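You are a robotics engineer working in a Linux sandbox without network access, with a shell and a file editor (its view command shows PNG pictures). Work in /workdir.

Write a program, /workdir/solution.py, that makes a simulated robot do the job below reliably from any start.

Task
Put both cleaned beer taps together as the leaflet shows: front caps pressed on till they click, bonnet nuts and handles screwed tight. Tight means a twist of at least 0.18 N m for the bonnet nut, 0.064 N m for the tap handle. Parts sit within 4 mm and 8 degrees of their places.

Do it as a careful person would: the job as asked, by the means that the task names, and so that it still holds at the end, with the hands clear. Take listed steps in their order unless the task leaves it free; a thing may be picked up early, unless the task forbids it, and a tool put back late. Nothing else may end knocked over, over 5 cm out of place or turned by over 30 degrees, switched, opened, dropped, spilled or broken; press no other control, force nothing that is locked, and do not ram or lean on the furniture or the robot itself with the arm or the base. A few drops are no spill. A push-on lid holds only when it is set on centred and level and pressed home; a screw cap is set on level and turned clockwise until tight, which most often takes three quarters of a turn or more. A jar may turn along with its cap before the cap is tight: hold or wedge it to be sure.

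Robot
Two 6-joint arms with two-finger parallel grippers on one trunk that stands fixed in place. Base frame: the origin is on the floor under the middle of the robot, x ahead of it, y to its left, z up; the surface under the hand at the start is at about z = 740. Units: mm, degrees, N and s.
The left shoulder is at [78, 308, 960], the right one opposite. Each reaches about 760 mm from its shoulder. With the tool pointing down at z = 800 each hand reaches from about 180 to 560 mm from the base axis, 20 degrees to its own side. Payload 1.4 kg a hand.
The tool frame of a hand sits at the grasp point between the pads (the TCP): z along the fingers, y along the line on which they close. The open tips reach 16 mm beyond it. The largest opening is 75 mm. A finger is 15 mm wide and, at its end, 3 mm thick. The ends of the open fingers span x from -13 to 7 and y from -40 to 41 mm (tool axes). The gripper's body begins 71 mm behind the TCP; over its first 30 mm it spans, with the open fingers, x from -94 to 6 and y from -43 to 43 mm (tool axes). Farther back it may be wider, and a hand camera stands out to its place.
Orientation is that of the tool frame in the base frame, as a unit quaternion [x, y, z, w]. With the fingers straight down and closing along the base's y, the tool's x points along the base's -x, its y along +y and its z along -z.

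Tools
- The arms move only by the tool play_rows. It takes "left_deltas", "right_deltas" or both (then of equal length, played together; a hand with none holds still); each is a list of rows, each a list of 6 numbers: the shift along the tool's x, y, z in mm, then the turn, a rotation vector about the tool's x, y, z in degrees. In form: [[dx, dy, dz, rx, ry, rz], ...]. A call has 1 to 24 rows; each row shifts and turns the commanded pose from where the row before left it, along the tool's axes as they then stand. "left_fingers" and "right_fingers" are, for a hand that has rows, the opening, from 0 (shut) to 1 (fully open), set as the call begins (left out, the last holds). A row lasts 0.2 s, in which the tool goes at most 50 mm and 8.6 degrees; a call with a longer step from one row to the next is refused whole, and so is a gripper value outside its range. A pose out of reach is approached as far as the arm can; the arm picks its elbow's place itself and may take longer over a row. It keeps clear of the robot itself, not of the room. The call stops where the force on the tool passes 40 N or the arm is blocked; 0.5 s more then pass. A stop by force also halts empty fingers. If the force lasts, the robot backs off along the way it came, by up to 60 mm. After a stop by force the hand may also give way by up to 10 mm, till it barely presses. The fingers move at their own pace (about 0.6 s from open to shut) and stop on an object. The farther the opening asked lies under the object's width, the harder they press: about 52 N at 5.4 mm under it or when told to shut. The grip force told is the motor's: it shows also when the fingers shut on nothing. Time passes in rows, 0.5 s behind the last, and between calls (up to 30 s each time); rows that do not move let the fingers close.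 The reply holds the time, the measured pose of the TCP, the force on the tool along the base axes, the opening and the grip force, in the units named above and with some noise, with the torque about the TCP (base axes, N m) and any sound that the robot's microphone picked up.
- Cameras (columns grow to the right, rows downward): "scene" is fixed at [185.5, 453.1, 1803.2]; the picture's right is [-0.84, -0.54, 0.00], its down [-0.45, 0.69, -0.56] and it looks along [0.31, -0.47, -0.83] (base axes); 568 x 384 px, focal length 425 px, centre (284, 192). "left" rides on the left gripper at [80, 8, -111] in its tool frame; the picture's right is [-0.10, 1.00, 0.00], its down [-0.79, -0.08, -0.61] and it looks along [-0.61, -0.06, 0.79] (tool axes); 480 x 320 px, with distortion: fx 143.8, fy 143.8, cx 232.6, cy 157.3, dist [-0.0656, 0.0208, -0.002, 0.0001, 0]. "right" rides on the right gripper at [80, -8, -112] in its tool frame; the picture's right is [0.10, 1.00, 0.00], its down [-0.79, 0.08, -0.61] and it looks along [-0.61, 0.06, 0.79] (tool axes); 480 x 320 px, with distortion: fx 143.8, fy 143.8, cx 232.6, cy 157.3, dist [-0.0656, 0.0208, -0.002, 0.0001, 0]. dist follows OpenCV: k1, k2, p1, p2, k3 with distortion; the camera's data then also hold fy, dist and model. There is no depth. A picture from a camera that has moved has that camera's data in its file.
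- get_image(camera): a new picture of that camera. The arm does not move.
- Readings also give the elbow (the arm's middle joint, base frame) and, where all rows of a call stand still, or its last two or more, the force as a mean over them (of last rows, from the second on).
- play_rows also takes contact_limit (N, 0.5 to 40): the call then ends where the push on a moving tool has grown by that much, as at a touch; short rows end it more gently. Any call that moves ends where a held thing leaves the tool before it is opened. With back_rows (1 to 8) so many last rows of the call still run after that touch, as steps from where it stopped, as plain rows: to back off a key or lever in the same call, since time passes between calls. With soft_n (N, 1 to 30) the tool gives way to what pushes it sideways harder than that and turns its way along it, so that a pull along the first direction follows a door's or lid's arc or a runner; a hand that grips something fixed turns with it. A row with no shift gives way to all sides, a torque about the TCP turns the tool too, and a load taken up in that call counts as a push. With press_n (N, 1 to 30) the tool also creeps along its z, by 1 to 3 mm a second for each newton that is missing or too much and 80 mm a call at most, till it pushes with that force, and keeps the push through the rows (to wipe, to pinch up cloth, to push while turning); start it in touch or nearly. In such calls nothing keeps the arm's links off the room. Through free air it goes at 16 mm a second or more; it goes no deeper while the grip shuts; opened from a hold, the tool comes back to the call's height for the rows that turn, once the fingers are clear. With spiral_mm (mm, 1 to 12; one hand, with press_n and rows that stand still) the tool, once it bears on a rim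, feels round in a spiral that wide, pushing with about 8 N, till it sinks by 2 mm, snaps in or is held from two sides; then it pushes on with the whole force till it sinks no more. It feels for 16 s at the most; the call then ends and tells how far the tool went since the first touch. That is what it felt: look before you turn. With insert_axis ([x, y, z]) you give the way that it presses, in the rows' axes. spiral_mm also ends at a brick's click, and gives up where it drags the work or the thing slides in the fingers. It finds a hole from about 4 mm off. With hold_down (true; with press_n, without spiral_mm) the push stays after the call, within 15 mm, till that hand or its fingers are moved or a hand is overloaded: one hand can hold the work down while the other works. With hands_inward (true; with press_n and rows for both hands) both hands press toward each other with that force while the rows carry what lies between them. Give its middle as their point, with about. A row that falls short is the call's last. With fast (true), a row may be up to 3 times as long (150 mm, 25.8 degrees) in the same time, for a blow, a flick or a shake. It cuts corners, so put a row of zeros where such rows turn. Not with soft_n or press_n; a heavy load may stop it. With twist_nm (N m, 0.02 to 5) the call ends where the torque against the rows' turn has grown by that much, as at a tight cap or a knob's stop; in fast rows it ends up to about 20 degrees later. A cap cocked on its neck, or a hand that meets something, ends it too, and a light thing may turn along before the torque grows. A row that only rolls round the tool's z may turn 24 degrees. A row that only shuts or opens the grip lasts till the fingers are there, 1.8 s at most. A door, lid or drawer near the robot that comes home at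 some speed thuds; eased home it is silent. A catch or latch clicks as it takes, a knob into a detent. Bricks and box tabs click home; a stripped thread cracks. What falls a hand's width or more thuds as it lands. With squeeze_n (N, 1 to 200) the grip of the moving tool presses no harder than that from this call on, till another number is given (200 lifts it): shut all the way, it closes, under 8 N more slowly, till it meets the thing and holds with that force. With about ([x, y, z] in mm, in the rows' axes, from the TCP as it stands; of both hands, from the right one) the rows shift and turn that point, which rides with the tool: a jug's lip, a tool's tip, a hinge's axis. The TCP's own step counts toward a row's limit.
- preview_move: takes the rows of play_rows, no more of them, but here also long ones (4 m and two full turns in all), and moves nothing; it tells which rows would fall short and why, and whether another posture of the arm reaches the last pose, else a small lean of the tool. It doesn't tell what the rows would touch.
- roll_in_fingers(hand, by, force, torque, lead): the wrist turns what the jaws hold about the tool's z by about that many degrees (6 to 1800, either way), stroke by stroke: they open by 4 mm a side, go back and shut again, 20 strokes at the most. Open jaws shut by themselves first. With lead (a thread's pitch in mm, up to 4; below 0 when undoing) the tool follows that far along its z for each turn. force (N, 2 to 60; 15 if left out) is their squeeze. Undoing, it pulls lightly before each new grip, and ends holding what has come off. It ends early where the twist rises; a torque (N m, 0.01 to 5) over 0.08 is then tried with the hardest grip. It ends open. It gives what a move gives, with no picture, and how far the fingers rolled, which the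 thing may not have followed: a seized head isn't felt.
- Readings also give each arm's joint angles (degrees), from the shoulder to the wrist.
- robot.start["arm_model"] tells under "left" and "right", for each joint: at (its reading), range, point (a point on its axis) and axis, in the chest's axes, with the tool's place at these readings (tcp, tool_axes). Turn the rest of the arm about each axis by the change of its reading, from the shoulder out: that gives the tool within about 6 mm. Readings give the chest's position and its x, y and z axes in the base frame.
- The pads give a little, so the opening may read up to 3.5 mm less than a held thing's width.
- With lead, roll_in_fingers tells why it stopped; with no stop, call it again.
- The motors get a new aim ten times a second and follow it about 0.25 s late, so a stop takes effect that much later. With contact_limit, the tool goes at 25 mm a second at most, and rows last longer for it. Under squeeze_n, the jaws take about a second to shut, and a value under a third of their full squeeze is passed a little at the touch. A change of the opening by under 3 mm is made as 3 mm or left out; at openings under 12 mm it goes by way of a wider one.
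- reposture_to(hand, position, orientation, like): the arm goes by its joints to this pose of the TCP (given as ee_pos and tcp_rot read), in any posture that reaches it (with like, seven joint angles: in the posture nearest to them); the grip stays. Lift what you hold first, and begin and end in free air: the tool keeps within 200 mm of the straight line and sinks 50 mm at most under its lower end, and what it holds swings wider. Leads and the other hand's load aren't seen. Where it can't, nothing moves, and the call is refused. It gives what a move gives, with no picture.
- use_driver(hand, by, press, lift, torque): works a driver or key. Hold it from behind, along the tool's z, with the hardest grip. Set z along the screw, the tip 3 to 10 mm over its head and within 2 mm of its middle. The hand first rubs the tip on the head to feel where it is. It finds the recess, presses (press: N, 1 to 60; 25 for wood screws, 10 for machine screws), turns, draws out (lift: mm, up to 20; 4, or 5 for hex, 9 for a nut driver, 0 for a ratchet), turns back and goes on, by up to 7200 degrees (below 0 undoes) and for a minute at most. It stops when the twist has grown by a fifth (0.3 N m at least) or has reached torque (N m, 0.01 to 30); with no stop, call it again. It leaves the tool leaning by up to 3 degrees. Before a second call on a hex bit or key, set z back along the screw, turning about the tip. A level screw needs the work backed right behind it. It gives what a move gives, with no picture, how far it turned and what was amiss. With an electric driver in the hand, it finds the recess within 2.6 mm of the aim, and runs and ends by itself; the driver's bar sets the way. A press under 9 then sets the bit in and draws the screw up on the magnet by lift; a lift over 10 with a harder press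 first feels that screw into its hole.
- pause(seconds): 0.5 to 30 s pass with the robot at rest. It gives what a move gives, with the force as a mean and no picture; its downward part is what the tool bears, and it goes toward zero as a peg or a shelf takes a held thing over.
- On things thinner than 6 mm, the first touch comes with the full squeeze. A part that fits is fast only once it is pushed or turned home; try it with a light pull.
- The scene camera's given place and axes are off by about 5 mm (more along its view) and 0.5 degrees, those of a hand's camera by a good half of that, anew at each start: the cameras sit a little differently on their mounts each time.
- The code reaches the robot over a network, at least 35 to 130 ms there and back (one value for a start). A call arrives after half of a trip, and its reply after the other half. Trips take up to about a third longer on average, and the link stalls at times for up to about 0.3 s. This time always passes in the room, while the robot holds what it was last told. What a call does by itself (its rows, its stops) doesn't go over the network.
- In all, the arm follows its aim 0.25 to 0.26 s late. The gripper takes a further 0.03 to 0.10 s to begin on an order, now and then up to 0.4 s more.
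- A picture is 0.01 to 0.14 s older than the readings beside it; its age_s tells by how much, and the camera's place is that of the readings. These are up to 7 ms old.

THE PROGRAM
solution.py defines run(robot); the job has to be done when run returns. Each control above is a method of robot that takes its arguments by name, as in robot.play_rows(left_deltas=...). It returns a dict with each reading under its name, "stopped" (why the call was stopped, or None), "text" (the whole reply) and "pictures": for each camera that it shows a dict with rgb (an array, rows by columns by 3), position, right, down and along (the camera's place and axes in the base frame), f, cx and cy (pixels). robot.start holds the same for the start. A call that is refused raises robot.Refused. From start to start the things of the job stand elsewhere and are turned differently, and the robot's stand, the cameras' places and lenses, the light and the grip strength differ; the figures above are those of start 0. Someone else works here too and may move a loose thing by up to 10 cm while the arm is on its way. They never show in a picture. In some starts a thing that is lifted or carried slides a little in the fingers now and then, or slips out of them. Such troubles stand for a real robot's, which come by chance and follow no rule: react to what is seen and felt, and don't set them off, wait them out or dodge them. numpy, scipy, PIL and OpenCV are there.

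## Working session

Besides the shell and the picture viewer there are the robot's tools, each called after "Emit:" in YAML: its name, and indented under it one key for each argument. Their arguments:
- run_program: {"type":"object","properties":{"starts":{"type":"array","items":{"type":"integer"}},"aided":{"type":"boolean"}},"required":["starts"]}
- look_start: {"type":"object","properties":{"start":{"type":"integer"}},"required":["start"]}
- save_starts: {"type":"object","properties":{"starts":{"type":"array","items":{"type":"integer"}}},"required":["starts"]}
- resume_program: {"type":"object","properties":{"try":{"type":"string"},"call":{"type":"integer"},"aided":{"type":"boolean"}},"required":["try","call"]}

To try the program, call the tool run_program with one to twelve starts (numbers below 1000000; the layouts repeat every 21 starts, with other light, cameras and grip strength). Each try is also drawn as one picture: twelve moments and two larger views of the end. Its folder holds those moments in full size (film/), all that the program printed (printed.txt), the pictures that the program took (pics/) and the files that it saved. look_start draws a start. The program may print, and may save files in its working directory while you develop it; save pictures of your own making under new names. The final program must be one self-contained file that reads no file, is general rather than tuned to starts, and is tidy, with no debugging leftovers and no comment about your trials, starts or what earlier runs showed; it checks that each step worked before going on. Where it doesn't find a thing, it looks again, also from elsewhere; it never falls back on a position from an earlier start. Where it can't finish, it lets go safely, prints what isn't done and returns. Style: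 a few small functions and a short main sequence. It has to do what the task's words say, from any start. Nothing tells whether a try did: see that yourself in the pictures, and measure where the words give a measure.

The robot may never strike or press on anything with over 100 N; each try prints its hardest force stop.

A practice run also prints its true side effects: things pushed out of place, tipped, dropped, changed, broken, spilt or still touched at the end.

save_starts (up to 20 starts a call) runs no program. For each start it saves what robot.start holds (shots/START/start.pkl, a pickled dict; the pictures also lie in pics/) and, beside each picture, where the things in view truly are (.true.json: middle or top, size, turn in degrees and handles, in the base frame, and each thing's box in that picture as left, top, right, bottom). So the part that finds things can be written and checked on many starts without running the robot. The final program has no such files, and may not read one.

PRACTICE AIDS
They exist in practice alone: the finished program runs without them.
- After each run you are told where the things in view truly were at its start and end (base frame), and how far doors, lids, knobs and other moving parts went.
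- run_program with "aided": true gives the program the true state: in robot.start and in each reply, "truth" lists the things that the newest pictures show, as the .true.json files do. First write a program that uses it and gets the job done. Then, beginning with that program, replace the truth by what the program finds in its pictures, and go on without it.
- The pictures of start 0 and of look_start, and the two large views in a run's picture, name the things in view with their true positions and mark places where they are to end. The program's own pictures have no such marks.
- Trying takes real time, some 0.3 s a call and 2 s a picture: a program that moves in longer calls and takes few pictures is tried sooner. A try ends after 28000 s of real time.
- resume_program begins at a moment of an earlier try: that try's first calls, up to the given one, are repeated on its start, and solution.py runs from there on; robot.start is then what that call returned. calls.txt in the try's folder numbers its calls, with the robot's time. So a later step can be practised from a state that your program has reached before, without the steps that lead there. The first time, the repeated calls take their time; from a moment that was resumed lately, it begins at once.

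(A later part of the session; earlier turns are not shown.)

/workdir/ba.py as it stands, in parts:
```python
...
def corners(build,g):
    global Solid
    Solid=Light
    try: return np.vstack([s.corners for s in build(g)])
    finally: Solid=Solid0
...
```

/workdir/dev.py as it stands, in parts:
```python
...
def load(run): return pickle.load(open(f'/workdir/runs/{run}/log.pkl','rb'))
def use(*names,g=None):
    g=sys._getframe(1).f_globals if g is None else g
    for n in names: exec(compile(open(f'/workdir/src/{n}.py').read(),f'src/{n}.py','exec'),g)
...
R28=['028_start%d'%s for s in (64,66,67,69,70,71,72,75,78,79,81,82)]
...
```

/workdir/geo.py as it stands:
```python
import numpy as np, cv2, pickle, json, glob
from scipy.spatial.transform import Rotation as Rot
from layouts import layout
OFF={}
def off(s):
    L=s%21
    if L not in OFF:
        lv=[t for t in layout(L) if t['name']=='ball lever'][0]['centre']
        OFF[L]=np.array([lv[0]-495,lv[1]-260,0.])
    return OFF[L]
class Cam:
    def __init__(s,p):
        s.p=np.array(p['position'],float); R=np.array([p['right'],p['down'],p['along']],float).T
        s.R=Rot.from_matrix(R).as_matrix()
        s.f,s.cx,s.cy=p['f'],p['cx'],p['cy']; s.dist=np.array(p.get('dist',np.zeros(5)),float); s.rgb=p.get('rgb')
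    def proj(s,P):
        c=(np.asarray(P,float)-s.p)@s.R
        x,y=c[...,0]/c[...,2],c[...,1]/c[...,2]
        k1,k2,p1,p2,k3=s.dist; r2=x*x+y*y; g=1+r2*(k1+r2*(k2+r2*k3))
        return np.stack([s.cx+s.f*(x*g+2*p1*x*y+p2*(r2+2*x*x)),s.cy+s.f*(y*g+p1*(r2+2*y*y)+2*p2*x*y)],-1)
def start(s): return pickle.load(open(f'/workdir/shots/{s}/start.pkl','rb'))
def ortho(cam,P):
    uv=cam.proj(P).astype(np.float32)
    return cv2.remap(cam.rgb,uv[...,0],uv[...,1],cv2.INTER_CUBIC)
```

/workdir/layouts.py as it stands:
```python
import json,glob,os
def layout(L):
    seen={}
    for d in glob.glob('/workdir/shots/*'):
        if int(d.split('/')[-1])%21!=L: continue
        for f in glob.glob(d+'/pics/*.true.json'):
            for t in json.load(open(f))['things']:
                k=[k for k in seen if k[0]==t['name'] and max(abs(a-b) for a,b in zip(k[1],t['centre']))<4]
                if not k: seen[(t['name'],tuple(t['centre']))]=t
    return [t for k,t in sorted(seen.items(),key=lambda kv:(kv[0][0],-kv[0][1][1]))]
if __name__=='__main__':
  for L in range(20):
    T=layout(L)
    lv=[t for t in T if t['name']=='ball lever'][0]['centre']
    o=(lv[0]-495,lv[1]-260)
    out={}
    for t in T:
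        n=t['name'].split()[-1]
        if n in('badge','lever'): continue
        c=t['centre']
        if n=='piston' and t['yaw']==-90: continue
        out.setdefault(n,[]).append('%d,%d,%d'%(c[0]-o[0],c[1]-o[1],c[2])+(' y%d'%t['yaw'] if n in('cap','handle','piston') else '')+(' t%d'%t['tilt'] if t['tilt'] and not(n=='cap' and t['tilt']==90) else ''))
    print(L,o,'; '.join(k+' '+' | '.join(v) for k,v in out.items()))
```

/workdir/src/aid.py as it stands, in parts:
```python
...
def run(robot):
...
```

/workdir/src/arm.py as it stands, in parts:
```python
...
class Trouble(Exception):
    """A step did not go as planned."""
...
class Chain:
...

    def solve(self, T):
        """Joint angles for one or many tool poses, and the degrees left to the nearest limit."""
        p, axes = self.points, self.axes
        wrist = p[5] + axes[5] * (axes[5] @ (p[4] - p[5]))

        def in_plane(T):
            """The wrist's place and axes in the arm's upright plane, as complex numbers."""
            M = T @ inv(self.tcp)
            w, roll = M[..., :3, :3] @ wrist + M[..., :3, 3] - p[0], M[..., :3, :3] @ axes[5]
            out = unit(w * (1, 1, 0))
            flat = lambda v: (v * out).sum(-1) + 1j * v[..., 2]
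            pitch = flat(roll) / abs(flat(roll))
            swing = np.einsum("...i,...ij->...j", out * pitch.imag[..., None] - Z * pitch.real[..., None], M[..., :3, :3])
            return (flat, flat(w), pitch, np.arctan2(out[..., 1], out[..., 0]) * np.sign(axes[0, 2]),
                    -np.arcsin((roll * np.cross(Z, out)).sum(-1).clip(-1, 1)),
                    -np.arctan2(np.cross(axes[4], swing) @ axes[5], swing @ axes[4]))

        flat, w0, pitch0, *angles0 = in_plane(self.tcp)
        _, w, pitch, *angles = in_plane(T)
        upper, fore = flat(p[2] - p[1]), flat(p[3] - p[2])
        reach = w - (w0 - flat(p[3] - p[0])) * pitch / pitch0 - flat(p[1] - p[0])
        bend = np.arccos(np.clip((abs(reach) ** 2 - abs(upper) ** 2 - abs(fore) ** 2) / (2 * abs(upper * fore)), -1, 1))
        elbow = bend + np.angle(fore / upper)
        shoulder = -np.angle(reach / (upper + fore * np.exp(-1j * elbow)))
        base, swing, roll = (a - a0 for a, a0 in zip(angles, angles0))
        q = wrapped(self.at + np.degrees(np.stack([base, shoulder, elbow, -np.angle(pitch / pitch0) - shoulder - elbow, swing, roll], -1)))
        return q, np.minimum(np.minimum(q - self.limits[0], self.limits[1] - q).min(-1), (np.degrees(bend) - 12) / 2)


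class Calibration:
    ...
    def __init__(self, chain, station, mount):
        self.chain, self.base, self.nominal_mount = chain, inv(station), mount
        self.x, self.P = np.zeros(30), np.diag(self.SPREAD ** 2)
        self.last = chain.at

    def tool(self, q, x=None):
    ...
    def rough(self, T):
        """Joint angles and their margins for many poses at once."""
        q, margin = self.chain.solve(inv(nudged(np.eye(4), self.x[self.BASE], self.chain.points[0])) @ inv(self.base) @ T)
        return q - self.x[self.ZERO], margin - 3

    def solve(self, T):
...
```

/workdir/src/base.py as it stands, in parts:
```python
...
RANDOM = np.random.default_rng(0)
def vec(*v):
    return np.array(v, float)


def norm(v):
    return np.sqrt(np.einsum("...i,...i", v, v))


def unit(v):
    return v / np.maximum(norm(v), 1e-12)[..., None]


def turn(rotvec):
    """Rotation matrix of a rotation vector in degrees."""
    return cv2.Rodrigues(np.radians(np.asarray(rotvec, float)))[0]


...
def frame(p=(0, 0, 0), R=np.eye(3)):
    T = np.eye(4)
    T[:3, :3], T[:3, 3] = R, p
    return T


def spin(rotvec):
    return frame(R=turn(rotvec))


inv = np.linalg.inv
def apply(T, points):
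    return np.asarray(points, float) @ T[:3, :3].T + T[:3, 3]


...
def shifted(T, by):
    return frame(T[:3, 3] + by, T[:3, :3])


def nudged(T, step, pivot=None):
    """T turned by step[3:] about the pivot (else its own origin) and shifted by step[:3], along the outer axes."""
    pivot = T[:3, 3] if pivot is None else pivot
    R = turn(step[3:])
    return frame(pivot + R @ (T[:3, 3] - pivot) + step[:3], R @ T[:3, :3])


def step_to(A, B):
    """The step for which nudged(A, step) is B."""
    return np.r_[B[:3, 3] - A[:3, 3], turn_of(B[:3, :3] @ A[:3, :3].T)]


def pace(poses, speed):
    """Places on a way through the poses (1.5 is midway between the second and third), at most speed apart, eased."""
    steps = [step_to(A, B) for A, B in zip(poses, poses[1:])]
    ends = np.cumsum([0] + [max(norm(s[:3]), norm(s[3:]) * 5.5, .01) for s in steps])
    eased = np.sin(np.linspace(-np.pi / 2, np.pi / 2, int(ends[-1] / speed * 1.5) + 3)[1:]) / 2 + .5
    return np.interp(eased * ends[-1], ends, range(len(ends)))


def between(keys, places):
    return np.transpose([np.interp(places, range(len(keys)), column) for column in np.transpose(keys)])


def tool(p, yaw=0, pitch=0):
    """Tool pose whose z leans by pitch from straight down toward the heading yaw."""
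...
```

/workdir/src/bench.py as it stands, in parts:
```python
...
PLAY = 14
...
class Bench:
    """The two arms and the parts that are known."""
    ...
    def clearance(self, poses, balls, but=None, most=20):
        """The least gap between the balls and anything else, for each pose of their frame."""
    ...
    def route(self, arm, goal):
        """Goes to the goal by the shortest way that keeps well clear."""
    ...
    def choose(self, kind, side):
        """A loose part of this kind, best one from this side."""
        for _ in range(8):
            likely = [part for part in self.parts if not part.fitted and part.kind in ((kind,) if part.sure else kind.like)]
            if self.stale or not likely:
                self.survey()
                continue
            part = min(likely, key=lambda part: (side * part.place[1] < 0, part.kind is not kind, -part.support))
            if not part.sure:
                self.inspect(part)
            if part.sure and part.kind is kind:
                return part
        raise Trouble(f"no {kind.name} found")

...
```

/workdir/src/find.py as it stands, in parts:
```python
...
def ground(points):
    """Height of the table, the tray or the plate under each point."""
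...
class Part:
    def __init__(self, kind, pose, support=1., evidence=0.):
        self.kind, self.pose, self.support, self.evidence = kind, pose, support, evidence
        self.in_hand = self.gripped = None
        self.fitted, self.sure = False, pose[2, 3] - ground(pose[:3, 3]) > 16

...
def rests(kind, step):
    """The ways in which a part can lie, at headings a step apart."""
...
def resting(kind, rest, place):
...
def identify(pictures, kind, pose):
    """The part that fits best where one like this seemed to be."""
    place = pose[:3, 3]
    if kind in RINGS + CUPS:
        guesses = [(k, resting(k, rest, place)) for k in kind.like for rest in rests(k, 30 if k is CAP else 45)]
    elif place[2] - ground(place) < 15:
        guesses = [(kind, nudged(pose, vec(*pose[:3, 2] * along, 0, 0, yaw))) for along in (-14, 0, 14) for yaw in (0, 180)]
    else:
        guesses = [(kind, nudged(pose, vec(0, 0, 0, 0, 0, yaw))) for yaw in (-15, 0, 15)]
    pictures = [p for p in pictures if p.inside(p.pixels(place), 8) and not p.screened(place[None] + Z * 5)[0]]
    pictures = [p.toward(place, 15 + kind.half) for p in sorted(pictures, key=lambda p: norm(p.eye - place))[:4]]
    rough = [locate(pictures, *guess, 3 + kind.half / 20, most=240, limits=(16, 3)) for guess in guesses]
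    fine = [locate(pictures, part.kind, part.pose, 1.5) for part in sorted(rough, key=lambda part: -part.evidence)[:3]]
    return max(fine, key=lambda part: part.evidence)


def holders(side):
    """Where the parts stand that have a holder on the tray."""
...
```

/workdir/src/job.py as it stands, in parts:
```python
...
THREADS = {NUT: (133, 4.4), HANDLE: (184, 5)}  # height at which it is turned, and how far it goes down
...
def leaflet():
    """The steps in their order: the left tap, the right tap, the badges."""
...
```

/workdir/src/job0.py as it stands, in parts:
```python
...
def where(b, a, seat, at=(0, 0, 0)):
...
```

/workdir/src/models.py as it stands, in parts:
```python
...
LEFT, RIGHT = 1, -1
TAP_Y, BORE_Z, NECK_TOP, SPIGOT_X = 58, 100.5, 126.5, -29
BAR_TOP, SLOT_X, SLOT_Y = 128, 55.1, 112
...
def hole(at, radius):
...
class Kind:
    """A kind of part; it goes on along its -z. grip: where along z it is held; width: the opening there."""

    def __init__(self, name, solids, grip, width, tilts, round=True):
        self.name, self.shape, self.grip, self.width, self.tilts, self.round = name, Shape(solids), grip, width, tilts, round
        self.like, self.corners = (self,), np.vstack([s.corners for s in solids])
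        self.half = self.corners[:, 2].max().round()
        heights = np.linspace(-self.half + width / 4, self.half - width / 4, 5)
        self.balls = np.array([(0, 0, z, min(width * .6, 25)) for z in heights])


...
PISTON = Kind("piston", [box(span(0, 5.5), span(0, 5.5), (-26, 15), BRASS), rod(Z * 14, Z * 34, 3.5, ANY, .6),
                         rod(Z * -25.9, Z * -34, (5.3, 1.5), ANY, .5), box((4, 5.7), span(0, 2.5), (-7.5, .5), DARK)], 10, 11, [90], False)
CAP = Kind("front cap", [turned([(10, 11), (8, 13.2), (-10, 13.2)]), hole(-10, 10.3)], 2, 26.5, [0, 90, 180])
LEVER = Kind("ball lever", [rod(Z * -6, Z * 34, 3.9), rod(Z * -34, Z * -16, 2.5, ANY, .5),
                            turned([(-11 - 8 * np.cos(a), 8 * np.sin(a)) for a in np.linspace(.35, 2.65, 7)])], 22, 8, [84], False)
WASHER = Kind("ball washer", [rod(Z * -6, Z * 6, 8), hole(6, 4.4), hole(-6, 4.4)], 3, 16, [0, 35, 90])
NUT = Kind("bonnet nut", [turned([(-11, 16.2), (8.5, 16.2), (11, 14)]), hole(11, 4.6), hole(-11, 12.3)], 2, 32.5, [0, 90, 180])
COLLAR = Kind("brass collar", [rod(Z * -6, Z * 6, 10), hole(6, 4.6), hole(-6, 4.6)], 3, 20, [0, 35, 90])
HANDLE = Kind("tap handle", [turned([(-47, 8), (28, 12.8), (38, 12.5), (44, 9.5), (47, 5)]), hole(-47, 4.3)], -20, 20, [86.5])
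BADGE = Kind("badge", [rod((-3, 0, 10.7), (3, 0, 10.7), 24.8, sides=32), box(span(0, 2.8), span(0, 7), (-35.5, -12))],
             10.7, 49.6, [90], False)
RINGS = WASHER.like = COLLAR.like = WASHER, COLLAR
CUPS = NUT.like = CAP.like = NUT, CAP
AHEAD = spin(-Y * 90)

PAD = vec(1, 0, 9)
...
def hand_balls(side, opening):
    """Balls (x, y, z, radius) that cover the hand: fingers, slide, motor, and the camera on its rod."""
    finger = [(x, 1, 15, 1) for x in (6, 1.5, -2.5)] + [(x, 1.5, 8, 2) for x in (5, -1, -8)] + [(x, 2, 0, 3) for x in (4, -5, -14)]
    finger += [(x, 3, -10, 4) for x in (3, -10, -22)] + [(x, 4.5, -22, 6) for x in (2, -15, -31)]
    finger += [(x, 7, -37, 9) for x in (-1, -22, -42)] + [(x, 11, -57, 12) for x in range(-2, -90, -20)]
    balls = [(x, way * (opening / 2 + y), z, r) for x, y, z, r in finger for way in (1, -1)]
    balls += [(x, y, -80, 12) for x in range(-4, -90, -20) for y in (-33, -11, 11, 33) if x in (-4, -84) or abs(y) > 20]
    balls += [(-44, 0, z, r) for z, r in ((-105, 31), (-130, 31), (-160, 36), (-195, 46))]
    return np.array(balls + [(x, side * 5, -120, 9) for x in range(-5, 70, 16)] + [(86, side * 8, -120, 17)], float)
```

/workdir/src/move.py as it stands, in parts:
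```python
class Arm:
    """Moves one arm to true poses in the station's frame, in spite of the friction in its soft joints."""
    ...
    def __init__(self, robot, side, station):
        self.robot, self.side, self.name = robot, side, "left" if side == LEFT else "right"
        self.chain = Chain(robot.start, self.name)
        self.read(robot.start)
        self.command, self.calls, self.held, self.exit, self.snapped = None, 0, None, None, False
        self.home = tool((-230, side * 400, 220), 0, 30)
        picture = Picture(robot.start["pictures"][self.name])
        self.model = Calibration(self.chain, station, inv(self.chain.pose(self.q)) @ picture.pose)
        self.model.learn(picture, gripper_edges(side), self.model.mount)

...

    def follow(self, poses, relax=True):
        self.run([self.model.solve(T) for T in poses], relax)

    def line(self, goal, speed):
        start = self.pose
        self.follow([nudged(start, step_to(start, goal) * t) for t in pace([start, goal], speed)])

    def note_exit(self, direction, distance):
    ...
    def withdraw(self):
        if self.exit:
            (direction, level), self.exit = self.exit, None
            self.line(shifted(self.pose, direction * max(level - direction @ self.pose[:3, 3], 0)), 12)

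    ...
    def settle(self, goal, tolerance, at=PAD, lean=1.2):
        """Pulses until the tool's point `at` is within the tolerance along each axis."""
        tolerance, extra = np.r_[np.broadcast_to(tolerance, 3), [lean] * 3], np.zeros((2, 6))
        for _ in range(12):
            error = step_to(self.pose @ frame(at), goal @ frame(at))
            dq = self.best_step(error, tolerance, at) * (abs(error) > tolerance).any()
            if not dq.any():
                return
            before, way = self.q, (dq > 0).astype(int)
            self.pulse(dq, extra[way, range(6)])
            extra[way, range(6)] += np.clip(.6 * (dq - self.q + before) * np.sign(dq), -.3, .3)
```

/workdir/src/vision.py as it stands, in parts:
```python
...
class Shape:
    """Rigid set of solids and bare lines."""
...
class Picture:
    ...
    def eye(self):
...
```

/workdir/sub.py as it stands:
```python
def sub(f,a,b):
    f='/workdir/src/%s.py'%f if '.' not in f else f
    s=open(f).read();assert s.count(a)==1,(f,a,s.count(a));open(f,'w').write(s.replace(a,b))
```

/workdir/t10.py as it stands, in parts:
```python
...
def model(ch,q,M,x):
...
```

```bash
cd /workdir; python3 - <<'E'
from sub import sub
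# ---- models
sub('models','''    """A kind of part; it goes on along its -z. grip: where along z it is held; width: the opening there."""

    def __init__(self, name, solids, grip, width, tilts, round=True):
        self.name, self.shape, self.grip, self.width, self.tilts, self.round = name, Shape(solids), grip, width, tilts, round
''','''    """A kind of part; it goes on along its -z. It lies at one of the tilts; a round one looks alike all round its z."""

    def __init__(self, name, solids, width, tilts, round=True):
        self.name, self.shape, self.width, self.tilts, self.round = name, Shape(solids), width, tilts, round
''')
for a,b in [('DARK)], 10, 11, [90], False)','DARK)], 11, [90], False)'),('hole(-10, 10.3)], 2, 26.5','hole(-10, 10.3)], 26.5'),('7)])], 22, 8, [84], False)','7)])], 8, [84])'),
 ('hole(-6, 4.4)], 3, 16,','hole(-6, 4.4)], 16,'),('12.3)], 2, 32.5','12.3)], 32.5'),('4.6)], 3, 20,','4.6)], 20,'),('4.3)], -20, 20,','4.3)], 20,'),('             10.7, 49.6, [90], False)','             49.6, [90], False)'),
 ('''    balls += [(-44, 0, z, r) for z, r in ((-105, 31), (-130, 31), (-160, 36), (-195, 46))]''','''    balls += [(-44, 0, z, 30) for z in range(-100, -190, -20)] + [(-44, 0, -220, 42)]'''),
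 ('AHEAD = spin(-Y * 90)','KEYED = PISTON, LEVER, BADGE\nAHEAD = spin(-Y * 90)')]: sub('models',a,b)
# ---- find
sub('find','''        self.in_hand = self.gripped = None
''','''        self.in_hand, self.gripped, self.width, self.misses = None, None, kind.width, 0
''')
sub('find','''for yaw in (-15, 0, 15)]''','''for yaw in ((0,) if kind.round else (-15, 0, 15))]''')
# ---- arm
sub('arm','''    def solve(self, T):
        q = self.rough(T)[0]
        for _ in range(3):
            aim = self.chain.pose(q)
            q = q + self.chain.solve(aim @ inv(self.tool(q)) @ T)[0] - self.chain.solve(aim)[0]
        if abs(step_to(self.tool(q), T)).max() > 1 or (q != q.clip(*self.chain.limits)).any():
            raise Trouble("a pose is out of reach")
        return q
''','''    def solve(self, T, within=2):
        """Joint angles that bring the tool this near to the pose, in mm and degrees."""
        q = self.rough(T)[0]
        for _ in range(3):
            aim = self.chain.pose(q)
            q = np.clip(q + self.chain.solve(aim @ inv(self.tool(q)) @ T)[0] - self.chain.solve(aim)[0], *self.limits)
        if abs(step_to(self.tool(q), T)).max() > within:
            raise Trouble("a pose is out of reach")
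        return q
''')
sub('arm','''        self.last = chain.at
''','''        self.last, self.limits = chain.at, chain.limits.copy()
        self.limits[0, 2] = 8 + chain.solve(shifted(chain.tcp, X * 999))[0][2]  # the elbow stays a little bent
''')
# ---- move
sub('move','''        self.home = tool((-230, side * 400, 220), 0, 30)
''','''        self.home, self.aside = tool((-230, side * 400, 220), 0, 30), tool((-290, side * 510, 260), side * 30, 10)
''')
sub('move','''    def follow(self, poses, relax=True):
        self.run([self.model.solve(T) for T in poses], relax)

    def line(self, goal, speed):
        start = self.pose
        self.follow([nudged(start, step_to(start, goal) * t) for t in pace([start, goal], speed)])
''','''    def follow(self, poses, relax=True, within=2):
        self.run([self.model.solve(T, within) for T in poses], relax)

    def line(self, goal, speed, within=2):
        start = self.pose
        self.follow([nudged(start, step_to(start, goal) * t) for t in pace([start, goal], speed)], within=within)
''')
sub('move','''max(level - direction @ self.pose[:3, 3], 0)), 12)''','''max(level - direction @ self.pose[:3, 3], 0)), 12, within=99)''')
sub('move','''        for _ in range(12):
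            error''','''        for _ in range(8):
            error''')
sub('move','''            extra[way, range(6)] += np.clip(.6 * (dq - self.q + before) * np.sign(dq), -.3, .3)
''','''            extra[way, range(6)] += np.clip(.6 * (dq - self.q + before) * np.sign(dq), -.3, .3)
            extra = extra.clip(-.9, .9)
''')
E
cat > src/plan.py <<'E'
# ---------------------------------------------------------------- planning grips

SPINS = np.array([spin(Z * angle) for angle in range(0, 360, 10)])
LEANS = np.array([tool((0, 0, 0), 0, angle) @ frame(-PAD) for angle in range(-180, 180, 5)])
SIDES = SPINS[::18]
ENDS = spin(X * 90) @ SIDES
RIM = np.array([spin(X * angle) @ side for angle in range(-40, 41, 10) for side in SIDES])
SPOTS = np.array([(x, y, 0) for y in (0, 60, -60, 120, -120) for x in (-160, -205)], float)
RAISE, BACK = frame(Z * 30), frame(-Z * 30)

# Ways to hold a part: how the jaws lie on it, where along its z, how far apart, how much higher at the most, and at what cost.
HOLDS = {PISTON: [(SIDES, 10, 11, 5, 0), (SIDES, 25, 7, 4, 6)],
         CAP: [(SPINS, 2, 26.5, 5, 0)],
         LEVER: [(SPINS, 22, 8, 6, 0)],
         WASHER: [(SPINS, 3, 16, 5, 0), (ENDS, 0, 12, 13, 10)],
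         NUT: [(SPINS, 2, 32.5, 5, 0)],
         COLLAR: [(SPINS, 3, 20, 5, 0), (ENDS, 0, 12, 13, 10)],
         HANDLE: [(SPINS, -20, 20, 5, 0), (SPINS, -33, 18, 5, 3), (SPINS, 0, 22, 5, 3), (SPINS, 25, 25, 5, 12)],
         BADGE: [(RIM, 10.7, 49.6, 9, 0)]}
Grip = collections.namedtuple("Grip", "cost tool width away")  # the tool's pose in the part's frame; the way in and out
Plan = collections.namedtuple("Plan", "cost arm pose grip target")


def finger_tips(opening):
    return np.array([(x, y * opening / 2 + thick, 16, 0) for x in (7, -3.5) for y in (1, -1) for thick in (0, y * 3)])


class Seat:
    """Where a part goes on. Its leading end (face from its middle) comes from lift above the mouth,
    meets the rim leaning and a little aside, and straightens as it goes depth in."""

    def __init__(self, kind, side):
        y = side * TAP_Y
        spigot, stem = frame((SPIGOT_X, y, BORE_Z)) @ AHEAD, frame((.5, y, 164))
        self.mouth, self.face, self.lift, self.lean, self.aside, self.depth = {
            PISTON: (spigot, 26, 22, 10, -2.2, 24),
            CAP: (spigot, 10, 22, -4, -1, 6),
            LEVER: (frame((0, y, 105)), 34, 36, 0, 0, 9),
            WASHER: (stem, 6, 20, -8, -2.5, 39),
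            NUT: (stem, 11, 22, -8, -2.5, 41.6),
            COLLAR: (stem, 6, 20, -8, -2.5, 24),
            HANDLE: (stem, 47, 20, -8, -2.5, 6),
            BADGE: (frame((SLOT_X, side * SLOT_Y, BAR_TOP)), 35.5, 22, 8, -2.2, 16)}[kind]
        self.kind, self.side, self.part = kind, side, None
        self.name = f"{'left' if side == LEFT else 'right'} {kind.name}"

    def pose(self, deeper=0):
        return self.mouth @ frame(Z * (self.face - self.depth - deeper))

    def offer(self, grip, depth, aside=0, across=0, lean=0):
        """The tool's pose in the mouth's frame; aside is the way in which the hand slides off when it is blocked."""
        slide = unit(grip[:3, 2] * (1, 1, 0))
        axis = np.cross(Z, slide)
        return frame(slide * aside + axis * across - Z * depth, turn(axis * lean)) @ frame(Z * self.face) @ grip

    def ways(self, grip):
        """For each way to turn the part about its axis: the mouth's pose, and poses that the tool has to pass."""
        mouths = self.mouth @ (SIDES if self.kind is LEVER else SPINS[:1] if self.kind in KEYED else SPINS)
        keys = [self.offer(grip, depth, self.aside, 0, self.lean) for depth in (-self.lift, 0)] + [self.offer(grip, self.depth)]
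        return mouths, mouths[:, None] @ keys


class Spot:
    """A pose in which a part can lie on the table; it may be let go short of that by a tilt about the jaws' line."""

    def __init__(self, kind, pose, tilt=0):
        self.kind, self.pose, self.tilt = kind, pose, tilt

    def ways(self, grip):
        poses = self.pose @ (SPINS if self.kind.round else SPINS[:1]) @ spin(grip[:3, 1] * self.tilt)
        tips = apply(grip, finger_tips(self.kind.width + PLAY)[:, :3])
        poses[:, 2, 3] = -np.minimum((poses[:, 2, :3] @ self.kind.corners.T).min(1), (poses[:, 2, :3] @ tips.T).min(1) - 2)
        poses = poses[poses[:, 2, 3] < self.pose[2, 3] + 7]
        return poses, np.stack([RAISE @ poses @ grip, poses @ grip], 1)


def awkward(bench, arm, poses, opening, part):
    """How awkward each tool pose is for the arm; endless where it is out of reach or touches something but the part."""
    q, margin = arm.model.rough(poses)
    balls, room = hand_balls(arm.side, round(opening)), np.zeros(margin.shape)
    room[margin > 1] = (bench.gaps(poses[margin > 1], balls, part, 16) / (1 + .06 * norm(balls[:, :3] - PAD))).min(1)
    pitch, roll = np.degrees(np.arccos(-poses[..., 2, 2].clip(-1, 1))), np.degrees(np.arcsin(poses[..., 2, 1].clip(-1, 1)))
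    cost = (15 / margin.clip(1) + 1.5 / room.clip(.01) + ((pitch - 45) / 20) ** 2 + (roll / 20) ** 2
            + ((q[..., 4] - 90) / 60) ** 2 + (q[..., 5] / 90) ** 2)
    return np.where(room > .05, cost, np.inf)


def grips(bench, arm, part, pose, hold):
    """The ways to take the part in this pose with this hold, the best first; after a miss, others get their turn."""
    turns, along, width, highest, further = hold
    poses = pose @ frame(Z * along) @ turns[:, None] @ LEANS
    poses = poses[(poses[..., 2, 2] < -.3) & (arm.model.rough(poses)[1] > 0)]
    rise = sum(bench.gaps(frame(Z * up) @ poses, finger_tips(width + PLAY), part, 2).min(1) < 1.5 for up in range(highest + 1))
    poses, rise = poses[rise <= highest], rise[rise <= highest]
    poses[:, 2, 3] += rise

    def trouble(poses):
        return awkward(bench, arm, poses, width + PLAY, part)

    cost = trouble(poses) * .6 + rise / 3 + further + RANDOM.uniform(0, 3 * part.misses, len(poses))
    poses, cost = poses[cost < 100], cost[cost < 100]
    above = (trouble(RAISE @ poses) + trouble(RAISE @ poses @ BACK)) / 5
    behind = (trouble(poses @ BACK) + trouble(poses @ BACK @ BACK)) / 5 + (np.inf if part.in_holder else 3)
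    cost, tools, found = cost + np.minimum(above, behind), inv(pose) @ poses, {}
    for i in np.argsort(cost)[:(cost < 100).sum()]:
        look = tools[i, :3, :3] if part.kind in KEYED and part.in_holder else tools[i, 2, :3]
        found.setdefault(tuple(look.round(1).flat), Grip(cost[i], tools[i], width, Z if above[i] < behind[i] else -poses[i, :3, 2]))
    return list(found.values())[:60]


def placing(bench, arm, part, grip, width, target):
    """The cost of the best way to bring the part to a seat or spot with this grip, and the target's pose for it."""
    poses, keys = target.ways(grip)
    cost = awkward(bench, arm, keys, width + 8, part).mean(1)
    return (cost.min(), poses[cost.argmin()]) if len(cost) else (np.inf, None)


def best_plan(bench, part, pose, targets):
    """The best plan to bring the part from this pose to one of the targets, each given with a further cost."""
    best = Plan(np.inf, None, None, None, None)
    alike = [pose, pose @ spin(X * 180)][:1 + (part.kind in RINGS)]
    for hold, arm, pose in itertools.product(HOLDS[part.kind], bench.arms.values(), alike):
        for grip, (further, target) in itertools.product(grips(bench, arm, part, pose, hold) if hold[-1] < best.cost else [], targets):
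            if grip.cost + further + 1 < best.cost:
                cost = grip.cost + further + placing(bench, arm, part, grip.tool, grip.width, target)[0]
                best = min(best, Plan(cost, arm, pose, grip, target), key=lambda plan: plan.cost)
    return best


def free_spots(bench, part, seat):
    """Spots on the free table, each with the cost of going on from there to the seat."""
    kind, spots = part.kind, []
    room = cdist(SPOTS, [other.place for other in bench.parts if other is not part] + [Z * 999]).min(1).clip(0, 110)
    for place, rest in itertools.product(SPOTS[np.argsort(-room, kind="stable")[[0, 2]]], rests(kind, 45)):
        if not .2 < abs(rest[2, 2]) < .99:
            pose = resting(kind, rest, place)
            far = 60 + 10 * rest[0, 2] + 30 * max(-rest[2, 2], 0)
            cost = 6 + min(best_plan(bench, Part(kind, pose), pose, [(0, seat)]).cost, far) + 4 * (abs(rest[2, 2]) < .2)
            spots += [(cost + abs(tilt) / 4, Spot(kind, pose, tilt)) for tilt in ((0, -22, 22) if kind in CUPS + RINGS else (0,))]
    return sorted(spots, key=lambda spot: spot[0])


def plan_fetch(bench, part, seat):
    """The plan to take the part straight to its seat, or else to a spot from which that is easier."""
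    direct = best_plan(bench, part, part.pose, [(0, seat)])
    if direct.cost < 22:
        return direct
    return min(direct, best_plan(bench, part, part.pose, free_spots(bench, part, seat)), key=lambda plan: plan.cost)


def plan_strokes(bench, part, point):
    """The arm and the tool poses, 7.5 degrees apart, of the best stroke to turn the part clockwise."""
    best = (np.inf, None, None)
    for arm, pitch in itertools.product(bench.arms.values(), (35, 45, 55)):
        poses = np.array([tool(point, yaw, pitch) @ frame(-PAD) for yaw in np.arange(105, -106, -7.5)])
        cost = np.maximum(*(awkward(bench, arm, poses @ back, part.kind.width + WIDE, part) for back in (np.eye(4), BACK)))
        for count in (13, 10, 7):
            for i in range(len(poses) - count + 1):
                best = min(best, (cost[i:i + count].max() + 80 / count, arm, poses[i:i + count]), key=lambda plan: plan[0])
    if best[1] is None:
        raise Trouble("no room to turn it")
    return best[1:]


E
python3 - <<'E'
from sub import sub
sub('bench','PLAY = 14\n','PLAY, WIDE = 11, 14  # by how much the jaws open wider than a part, to take it and to swing round it\n')
sub('bench','''    def clearance(self, poses, balls, but=None, most=20):
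        """The least gap between the balls and anything else, for each pose of their frame."""''','''    def gaps(self, poses, balls, but=None, most=24):
        """The gap between each ball and anything else, for each pose of the balls' frame."""''')
sub('bench','''        return (gaps.reshape(len(poses), -1) - balls[:, 3]).min(1).clip(None, most)''','''        return (gaps.reshape(-1, len(balls)) - balls[:, 3]).clip(None, most)''')
sub('bench','''hand_balls(round(arm.width))
        if arm.held:''','''hand_balls(arm.side, round(arm.width))
        if arm.held:''')
sub('bench','''        ends = self.clearance(np.array([start, goal]), balls)
        ways = [tuple(zip(leaving[0], a, b, coming[0])) for a in leaving for b in coming]
        for way, keys in sorted(ways, key=lambda way: norm(np.diff(np.array(way[0])[:, :3, 3], axis=0)).sum()):
            poses = np.array([arm.model.tool(q) for q in between(keys, pace(way, 18))])
            away = cdist(poses[:, :3, 3], [start[:3, 3], goal[:3, 3]])
            if (self.clearance(poses, balls) > np.minimum((ends - 1.5 + away / 8).min(1), 16)).all():
                return arm.run(between(keys, pace(way, 40)))
        raise Trouble("no clear way")
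''','''        ends, best = self.gaps(np.array([start, goal]), balls).min(1), (-np.inf,)
        ways = [tuple(zip(leaving[0], a, b, coming[0])) for a in leaving for b in coming]
        for way, keys in sorted(ways, key=lambda way: norm(np.diff(np.array(way[0])[:, :3, 3], axis=0)).sum()):
            poses = np.array([arm.model.tool(q) for q in between(keys, pace(way, 18))])
            gaps, away = self.gaps(poses, balls).min(1), cdist(poses[:, :3, 3], [start[:3, 3], goal[:3, 3]])
            spare = (gaps - np.minimum((ends - 1.5 + away / 8).min(1), 20)).min()
            if spare > 0:
                return arm.run(between(keys, pace(way, 40)))
            if spare > best[0] and gaps.min() > min(*ends, 4) - 2:
                best = spare, way, keys
        if len(best) == 1:
            raise Trouble("no clear way")
        arm.run(between(best[2], pace(best[1], 15)))
''')
sub('bench','''            return [(pose, q)] + [(T,''','''            poses = np.vstack([poses, [pose @ frame(-Z * 50)]])
            return [(pose, q)] + [(T,''')
sub('bench','''the other goes home first."""
        other = self.arms[-arm.side]
        if norm((other.pose - other.home)[:3, 3]) > 60:
            self.route(other, other.home)''','''the other stands aside first."""
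        other = self.arms[-arm.side]
        if norm((other.pose - other.aside)[:3, 3]) > 60:
            self.route(other, other.aside)''')
sub('bench','''(self.clearance(poses, hand_balls(round(arm.width))) > 12)''','''(self.gaps(poses, hand_balls(arm.side, round(arm.width))).min(1) > 16)''')
sub('bench','''(side * part.place[1] < 0, part.kind is not kind, -part.support))''','''(part.kind is not kind, 200 * part.misses - side * part.place[1]))''')
sub('find','''        self.fitted, self.sure = False, pose[2, 3] - ground(pose[:3, 3]) > 16

    @property
    def place(self):
        return self.pose[:3, 3]
''','''        self.fitted, self.sure = False, self.in_holder

    @property
    def place(self):
        return self.pose[:3, 3]

    @property
    def in_holder(self):
        return self.kind.half > 20 and self.place[2] - ground(self.place) > 15
''')
E
cat > t29.py <<'E'
"""t29.py THRESHOLD L...: planner on true layouts; a trailing r reverses lying handles and caps"""
from dev import *
use('base','vision','models','arm','move','find','bench','plan','job')
import geo,os
from layouts import layout
def fmt(v, n=1): return '[' + ' '.join(f'{x:.{n}f}' for x in np.ravel(v)) + ']'
def ang(T): return f"y{np.degrees(np.arctan2(T[1,2],T[0,2])):.0f}p{np.degrees(np.arccos(-T[2,2])):.0f}r{np.degrees(np.arcsin(T[2,1])):.0f}{'F' if T[2,0]>0 else ''}"
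R27=['027_start%d'%s for s in (45,46,49,50,51,53,54,57,58,61)]
KINDS = {'valve piston': PISTON, 'front cap': CAP, 'ball lever': LEVER, 'ball washer': WASHER, 'bonnet nut': NUT, 'brass collar': COLLAR, 'tap handle': HANDLE}
HIDDEN={4:(66,-171),7:(90,234),8:(151,125),11:(10,421),12:(114,354),16:(13,168)}
Arm.reposture=lambda *a:None
runs={int(r.split('start')[1])%21:r for r in R27+R28}
def walls(L):
    return pickle.load(open(f'cache/{runs.get(L,runs[9])}.pkl','rb'))[0]
def bench_of(L,rev=False):
    class R: start=pickle.load(open(f'shots/{L}/start.pkl','rb'))
    O=geo.off(L)+(555,-100,740);globals()['find_station']=lambda p:frame(O)
    b=Bench(R());b.walls=walls(L);b.parts=[p for p in b.parts if p.kind in(LEVER,BADGE)]
    for t in layout(L):
        k=KINDS.get(t['name'])
        if k in(None,LEVER): continue
        c=t['centre']-O;yaw=t['yaw']+90;tilt=t['tilt']
        if k is PISTON: tilt=90
        if k is CAP or (k is HANDLE and tilt>45): yaw=(yaw+90)%180-90+180*rev
        if k in RINGS and 10<tilt<80: yaw=t['yaw']
        if k in RINGS and tilt==180: tilt=0
        if tilt==0: yaw=0
        b.parts.append(Part(k,shifted(spin(Z*yaw)@spin(-Y*tilt),c)))
    if L in HIDDEN: b.parts.append(Part(WASHER,frame((*HIDDEN[L],6))))
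    for side in(1,-1):
        if not any(p.kind is PISTON and p.place[1]*side>0 for p in b.parts): b.parts.append(Part(*holders(side)[0]))
    return b
def chain(b,p,seat,first=None):
    o=f'{seat.name} {fmt(p.place,0)} {fmt(p.pose[:3,2])}'
    for k in range(4):
        plan=first if first and not k else plan_fetch(b,p,seat)
        if plan.arm is None: o+=' NONE';break
        g=plan.grip;T=placing(b,plan.arm,p,g.tool,g.width,plan.target)[1]
        o+=f' | {plan.cost:.0f} {plan.arm.name[0]} g{g.cost:.0f} w{g.width} {"" if g.away is Z else "back "}{ang(plan.pose@g.tool)}>{ang(T@g.tool)}'
        if plan.target is seat: break
        p.pose=plan.target.pose;o+=f' to {fmt(p.place[:2],0)}{fmt(p.pose[:3,2])}t{plan.target.tilt}'
        if first: break
    return o,k,plan
if __name__=='__main__':
  for A in sys.argv[2:]:
    L=int(A.rstrip('r'));b=bench_of(L,A[-1]=='r');t=time.time();out=[]
    for p in cramped(b):
        seat=Seat(p.kind,1 if p.place[1]>0 else -1);out.append('CRAMPED '+chain(b,p,seat,best_plan(b,p,p.pose,free_spots(b,p,seat)))[0])
    for action,seat in leaflet():
        if action is screw:
            a,poses=plan_strokes(b,seat.part,vec(*seat.mouth[:2,3],THREADS[seat.kind][0]))
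            seat.part.pose=seat.pose(THREADS[seat.kind][1])
            if len(poses)<13 or sys.argv[1]=='0': out.append(f'screw {seat.name} {a.name} {ang(poses[0])} {len(poses)}')
        if action is push_home: seat.part.pose=seat.pose(27)
        if action is not put_on: continue
        c=[p for p in b.parts if not p.fitted and p.kind is seat.kind]
        if not c: out.append('missing '+seat.name);seat.part=Part(seat.kind,seat.pose());continue
        p=seat.part=max(c,key=lambda p:seat.side*p.place[1])
        o,k,plan=chain(b,p,seat)
        if k or plan.cost>float(sys.argv[1]): out.append(o)
        p.pose=seat.pose();p.fitted=True
    print(f'L{A} {time.time()-t:.0f}s',*out,sep='\n  ',flush=True)
E
python3 - <<'E'
from sub import sub
sub('plan','''def plan_strokes(''','''def cramped(bench):
    """The lying parts that will be hard to take once the taps are built."""
    built = copy.copy(bench)
    built.parts = bench.parts + [Part(kind, Seat(kind, side).pose()) for kind in (CAP, NUT, HANDLE) for side in (LEFT, RIGHT)]

    def cost(bench, part):
        return min([grip.cost for arm in bench.arms.values() for grip in grips(bench, arm, part, part.pose, HOLDS[part.kind][0])] + [99])

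    return [part for part in bench.parts if part.kind in RINGS + CUPS and cost(built, part) > cost(bench, part) + 8]


def plan_strokes(''')
E
export OMP_NUM_THREADS=1 OPENBLAS_NUM_THREADS=1; (python3 t29.py 12 0 1 2 3 4 5 6 7 8 9 > o0.txt 2>&1 &  python3 t29.py 12 10 11 12 13 14 15 16 17 18 19 > o1.txt 2>&1; wait); cat o0.txt o1.txt
```

```text
L0 3s
L1 3s
L2 3s
L3 6s
  left ball washer [34 86 12] [0.0 0.0 1.0] NONE
L4 8s
  left brass collar [139 28 6] [0.0 0.0 1.0] NONE
  right front cap [-152 -332 20] [-0.0 0.0 -1.0] | 22 r g3 w26.5 y111p35r0F>y77p57r-20 to [-160 0][0.0 1.0 0.0]t0 | 5 l g3 w26.5 y-90p45r-0>y0p45r-0
L5 4s
L6 3s
L7 6s
  left tap handle [23 350 21] [-0.9 -0.4 0.1] | 20 l g2 w20 y23p47r0>y-45p47r0 to [-205 60][-0.7 0.7 0.1]t0 | 6 r g3 w20 y-45p32r-0F>y30p55r-0
L8 3s
L9 6s
  right ball washer [47 -192 8] [-0.0 1.0 0.0] | 43 r g20 w12 y1p10r-0>y45p40r-0 to [-160 60][0.7 -0.7 0.0]t0 | 11 r g4 w16 y135p25r-0F>y-0p65r-0
L10 3s
L11 4s
L12 3s
L13 4s
L14 4s
L15 3s
L16 3s
L17 3s
L18 7s
  left front cap [-147 330 20] [-0.0 0.0 -1.0] | 24 l g4 w26.5 y126p35r0F>y-83p56r10 to [-205 -60][-0.0 -1.0 0.0]t0 | 5 r g2 w26.5 y90p45r0>y10p46r10
L19 6s
  CRAMPED left ball washer [-28 12 8] [-1.0 0.0 0.0] | 29 l g8 w16 y0p50r0>y110p18r0F to [-160 120][0.0 0.0 1.0]t-22
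```

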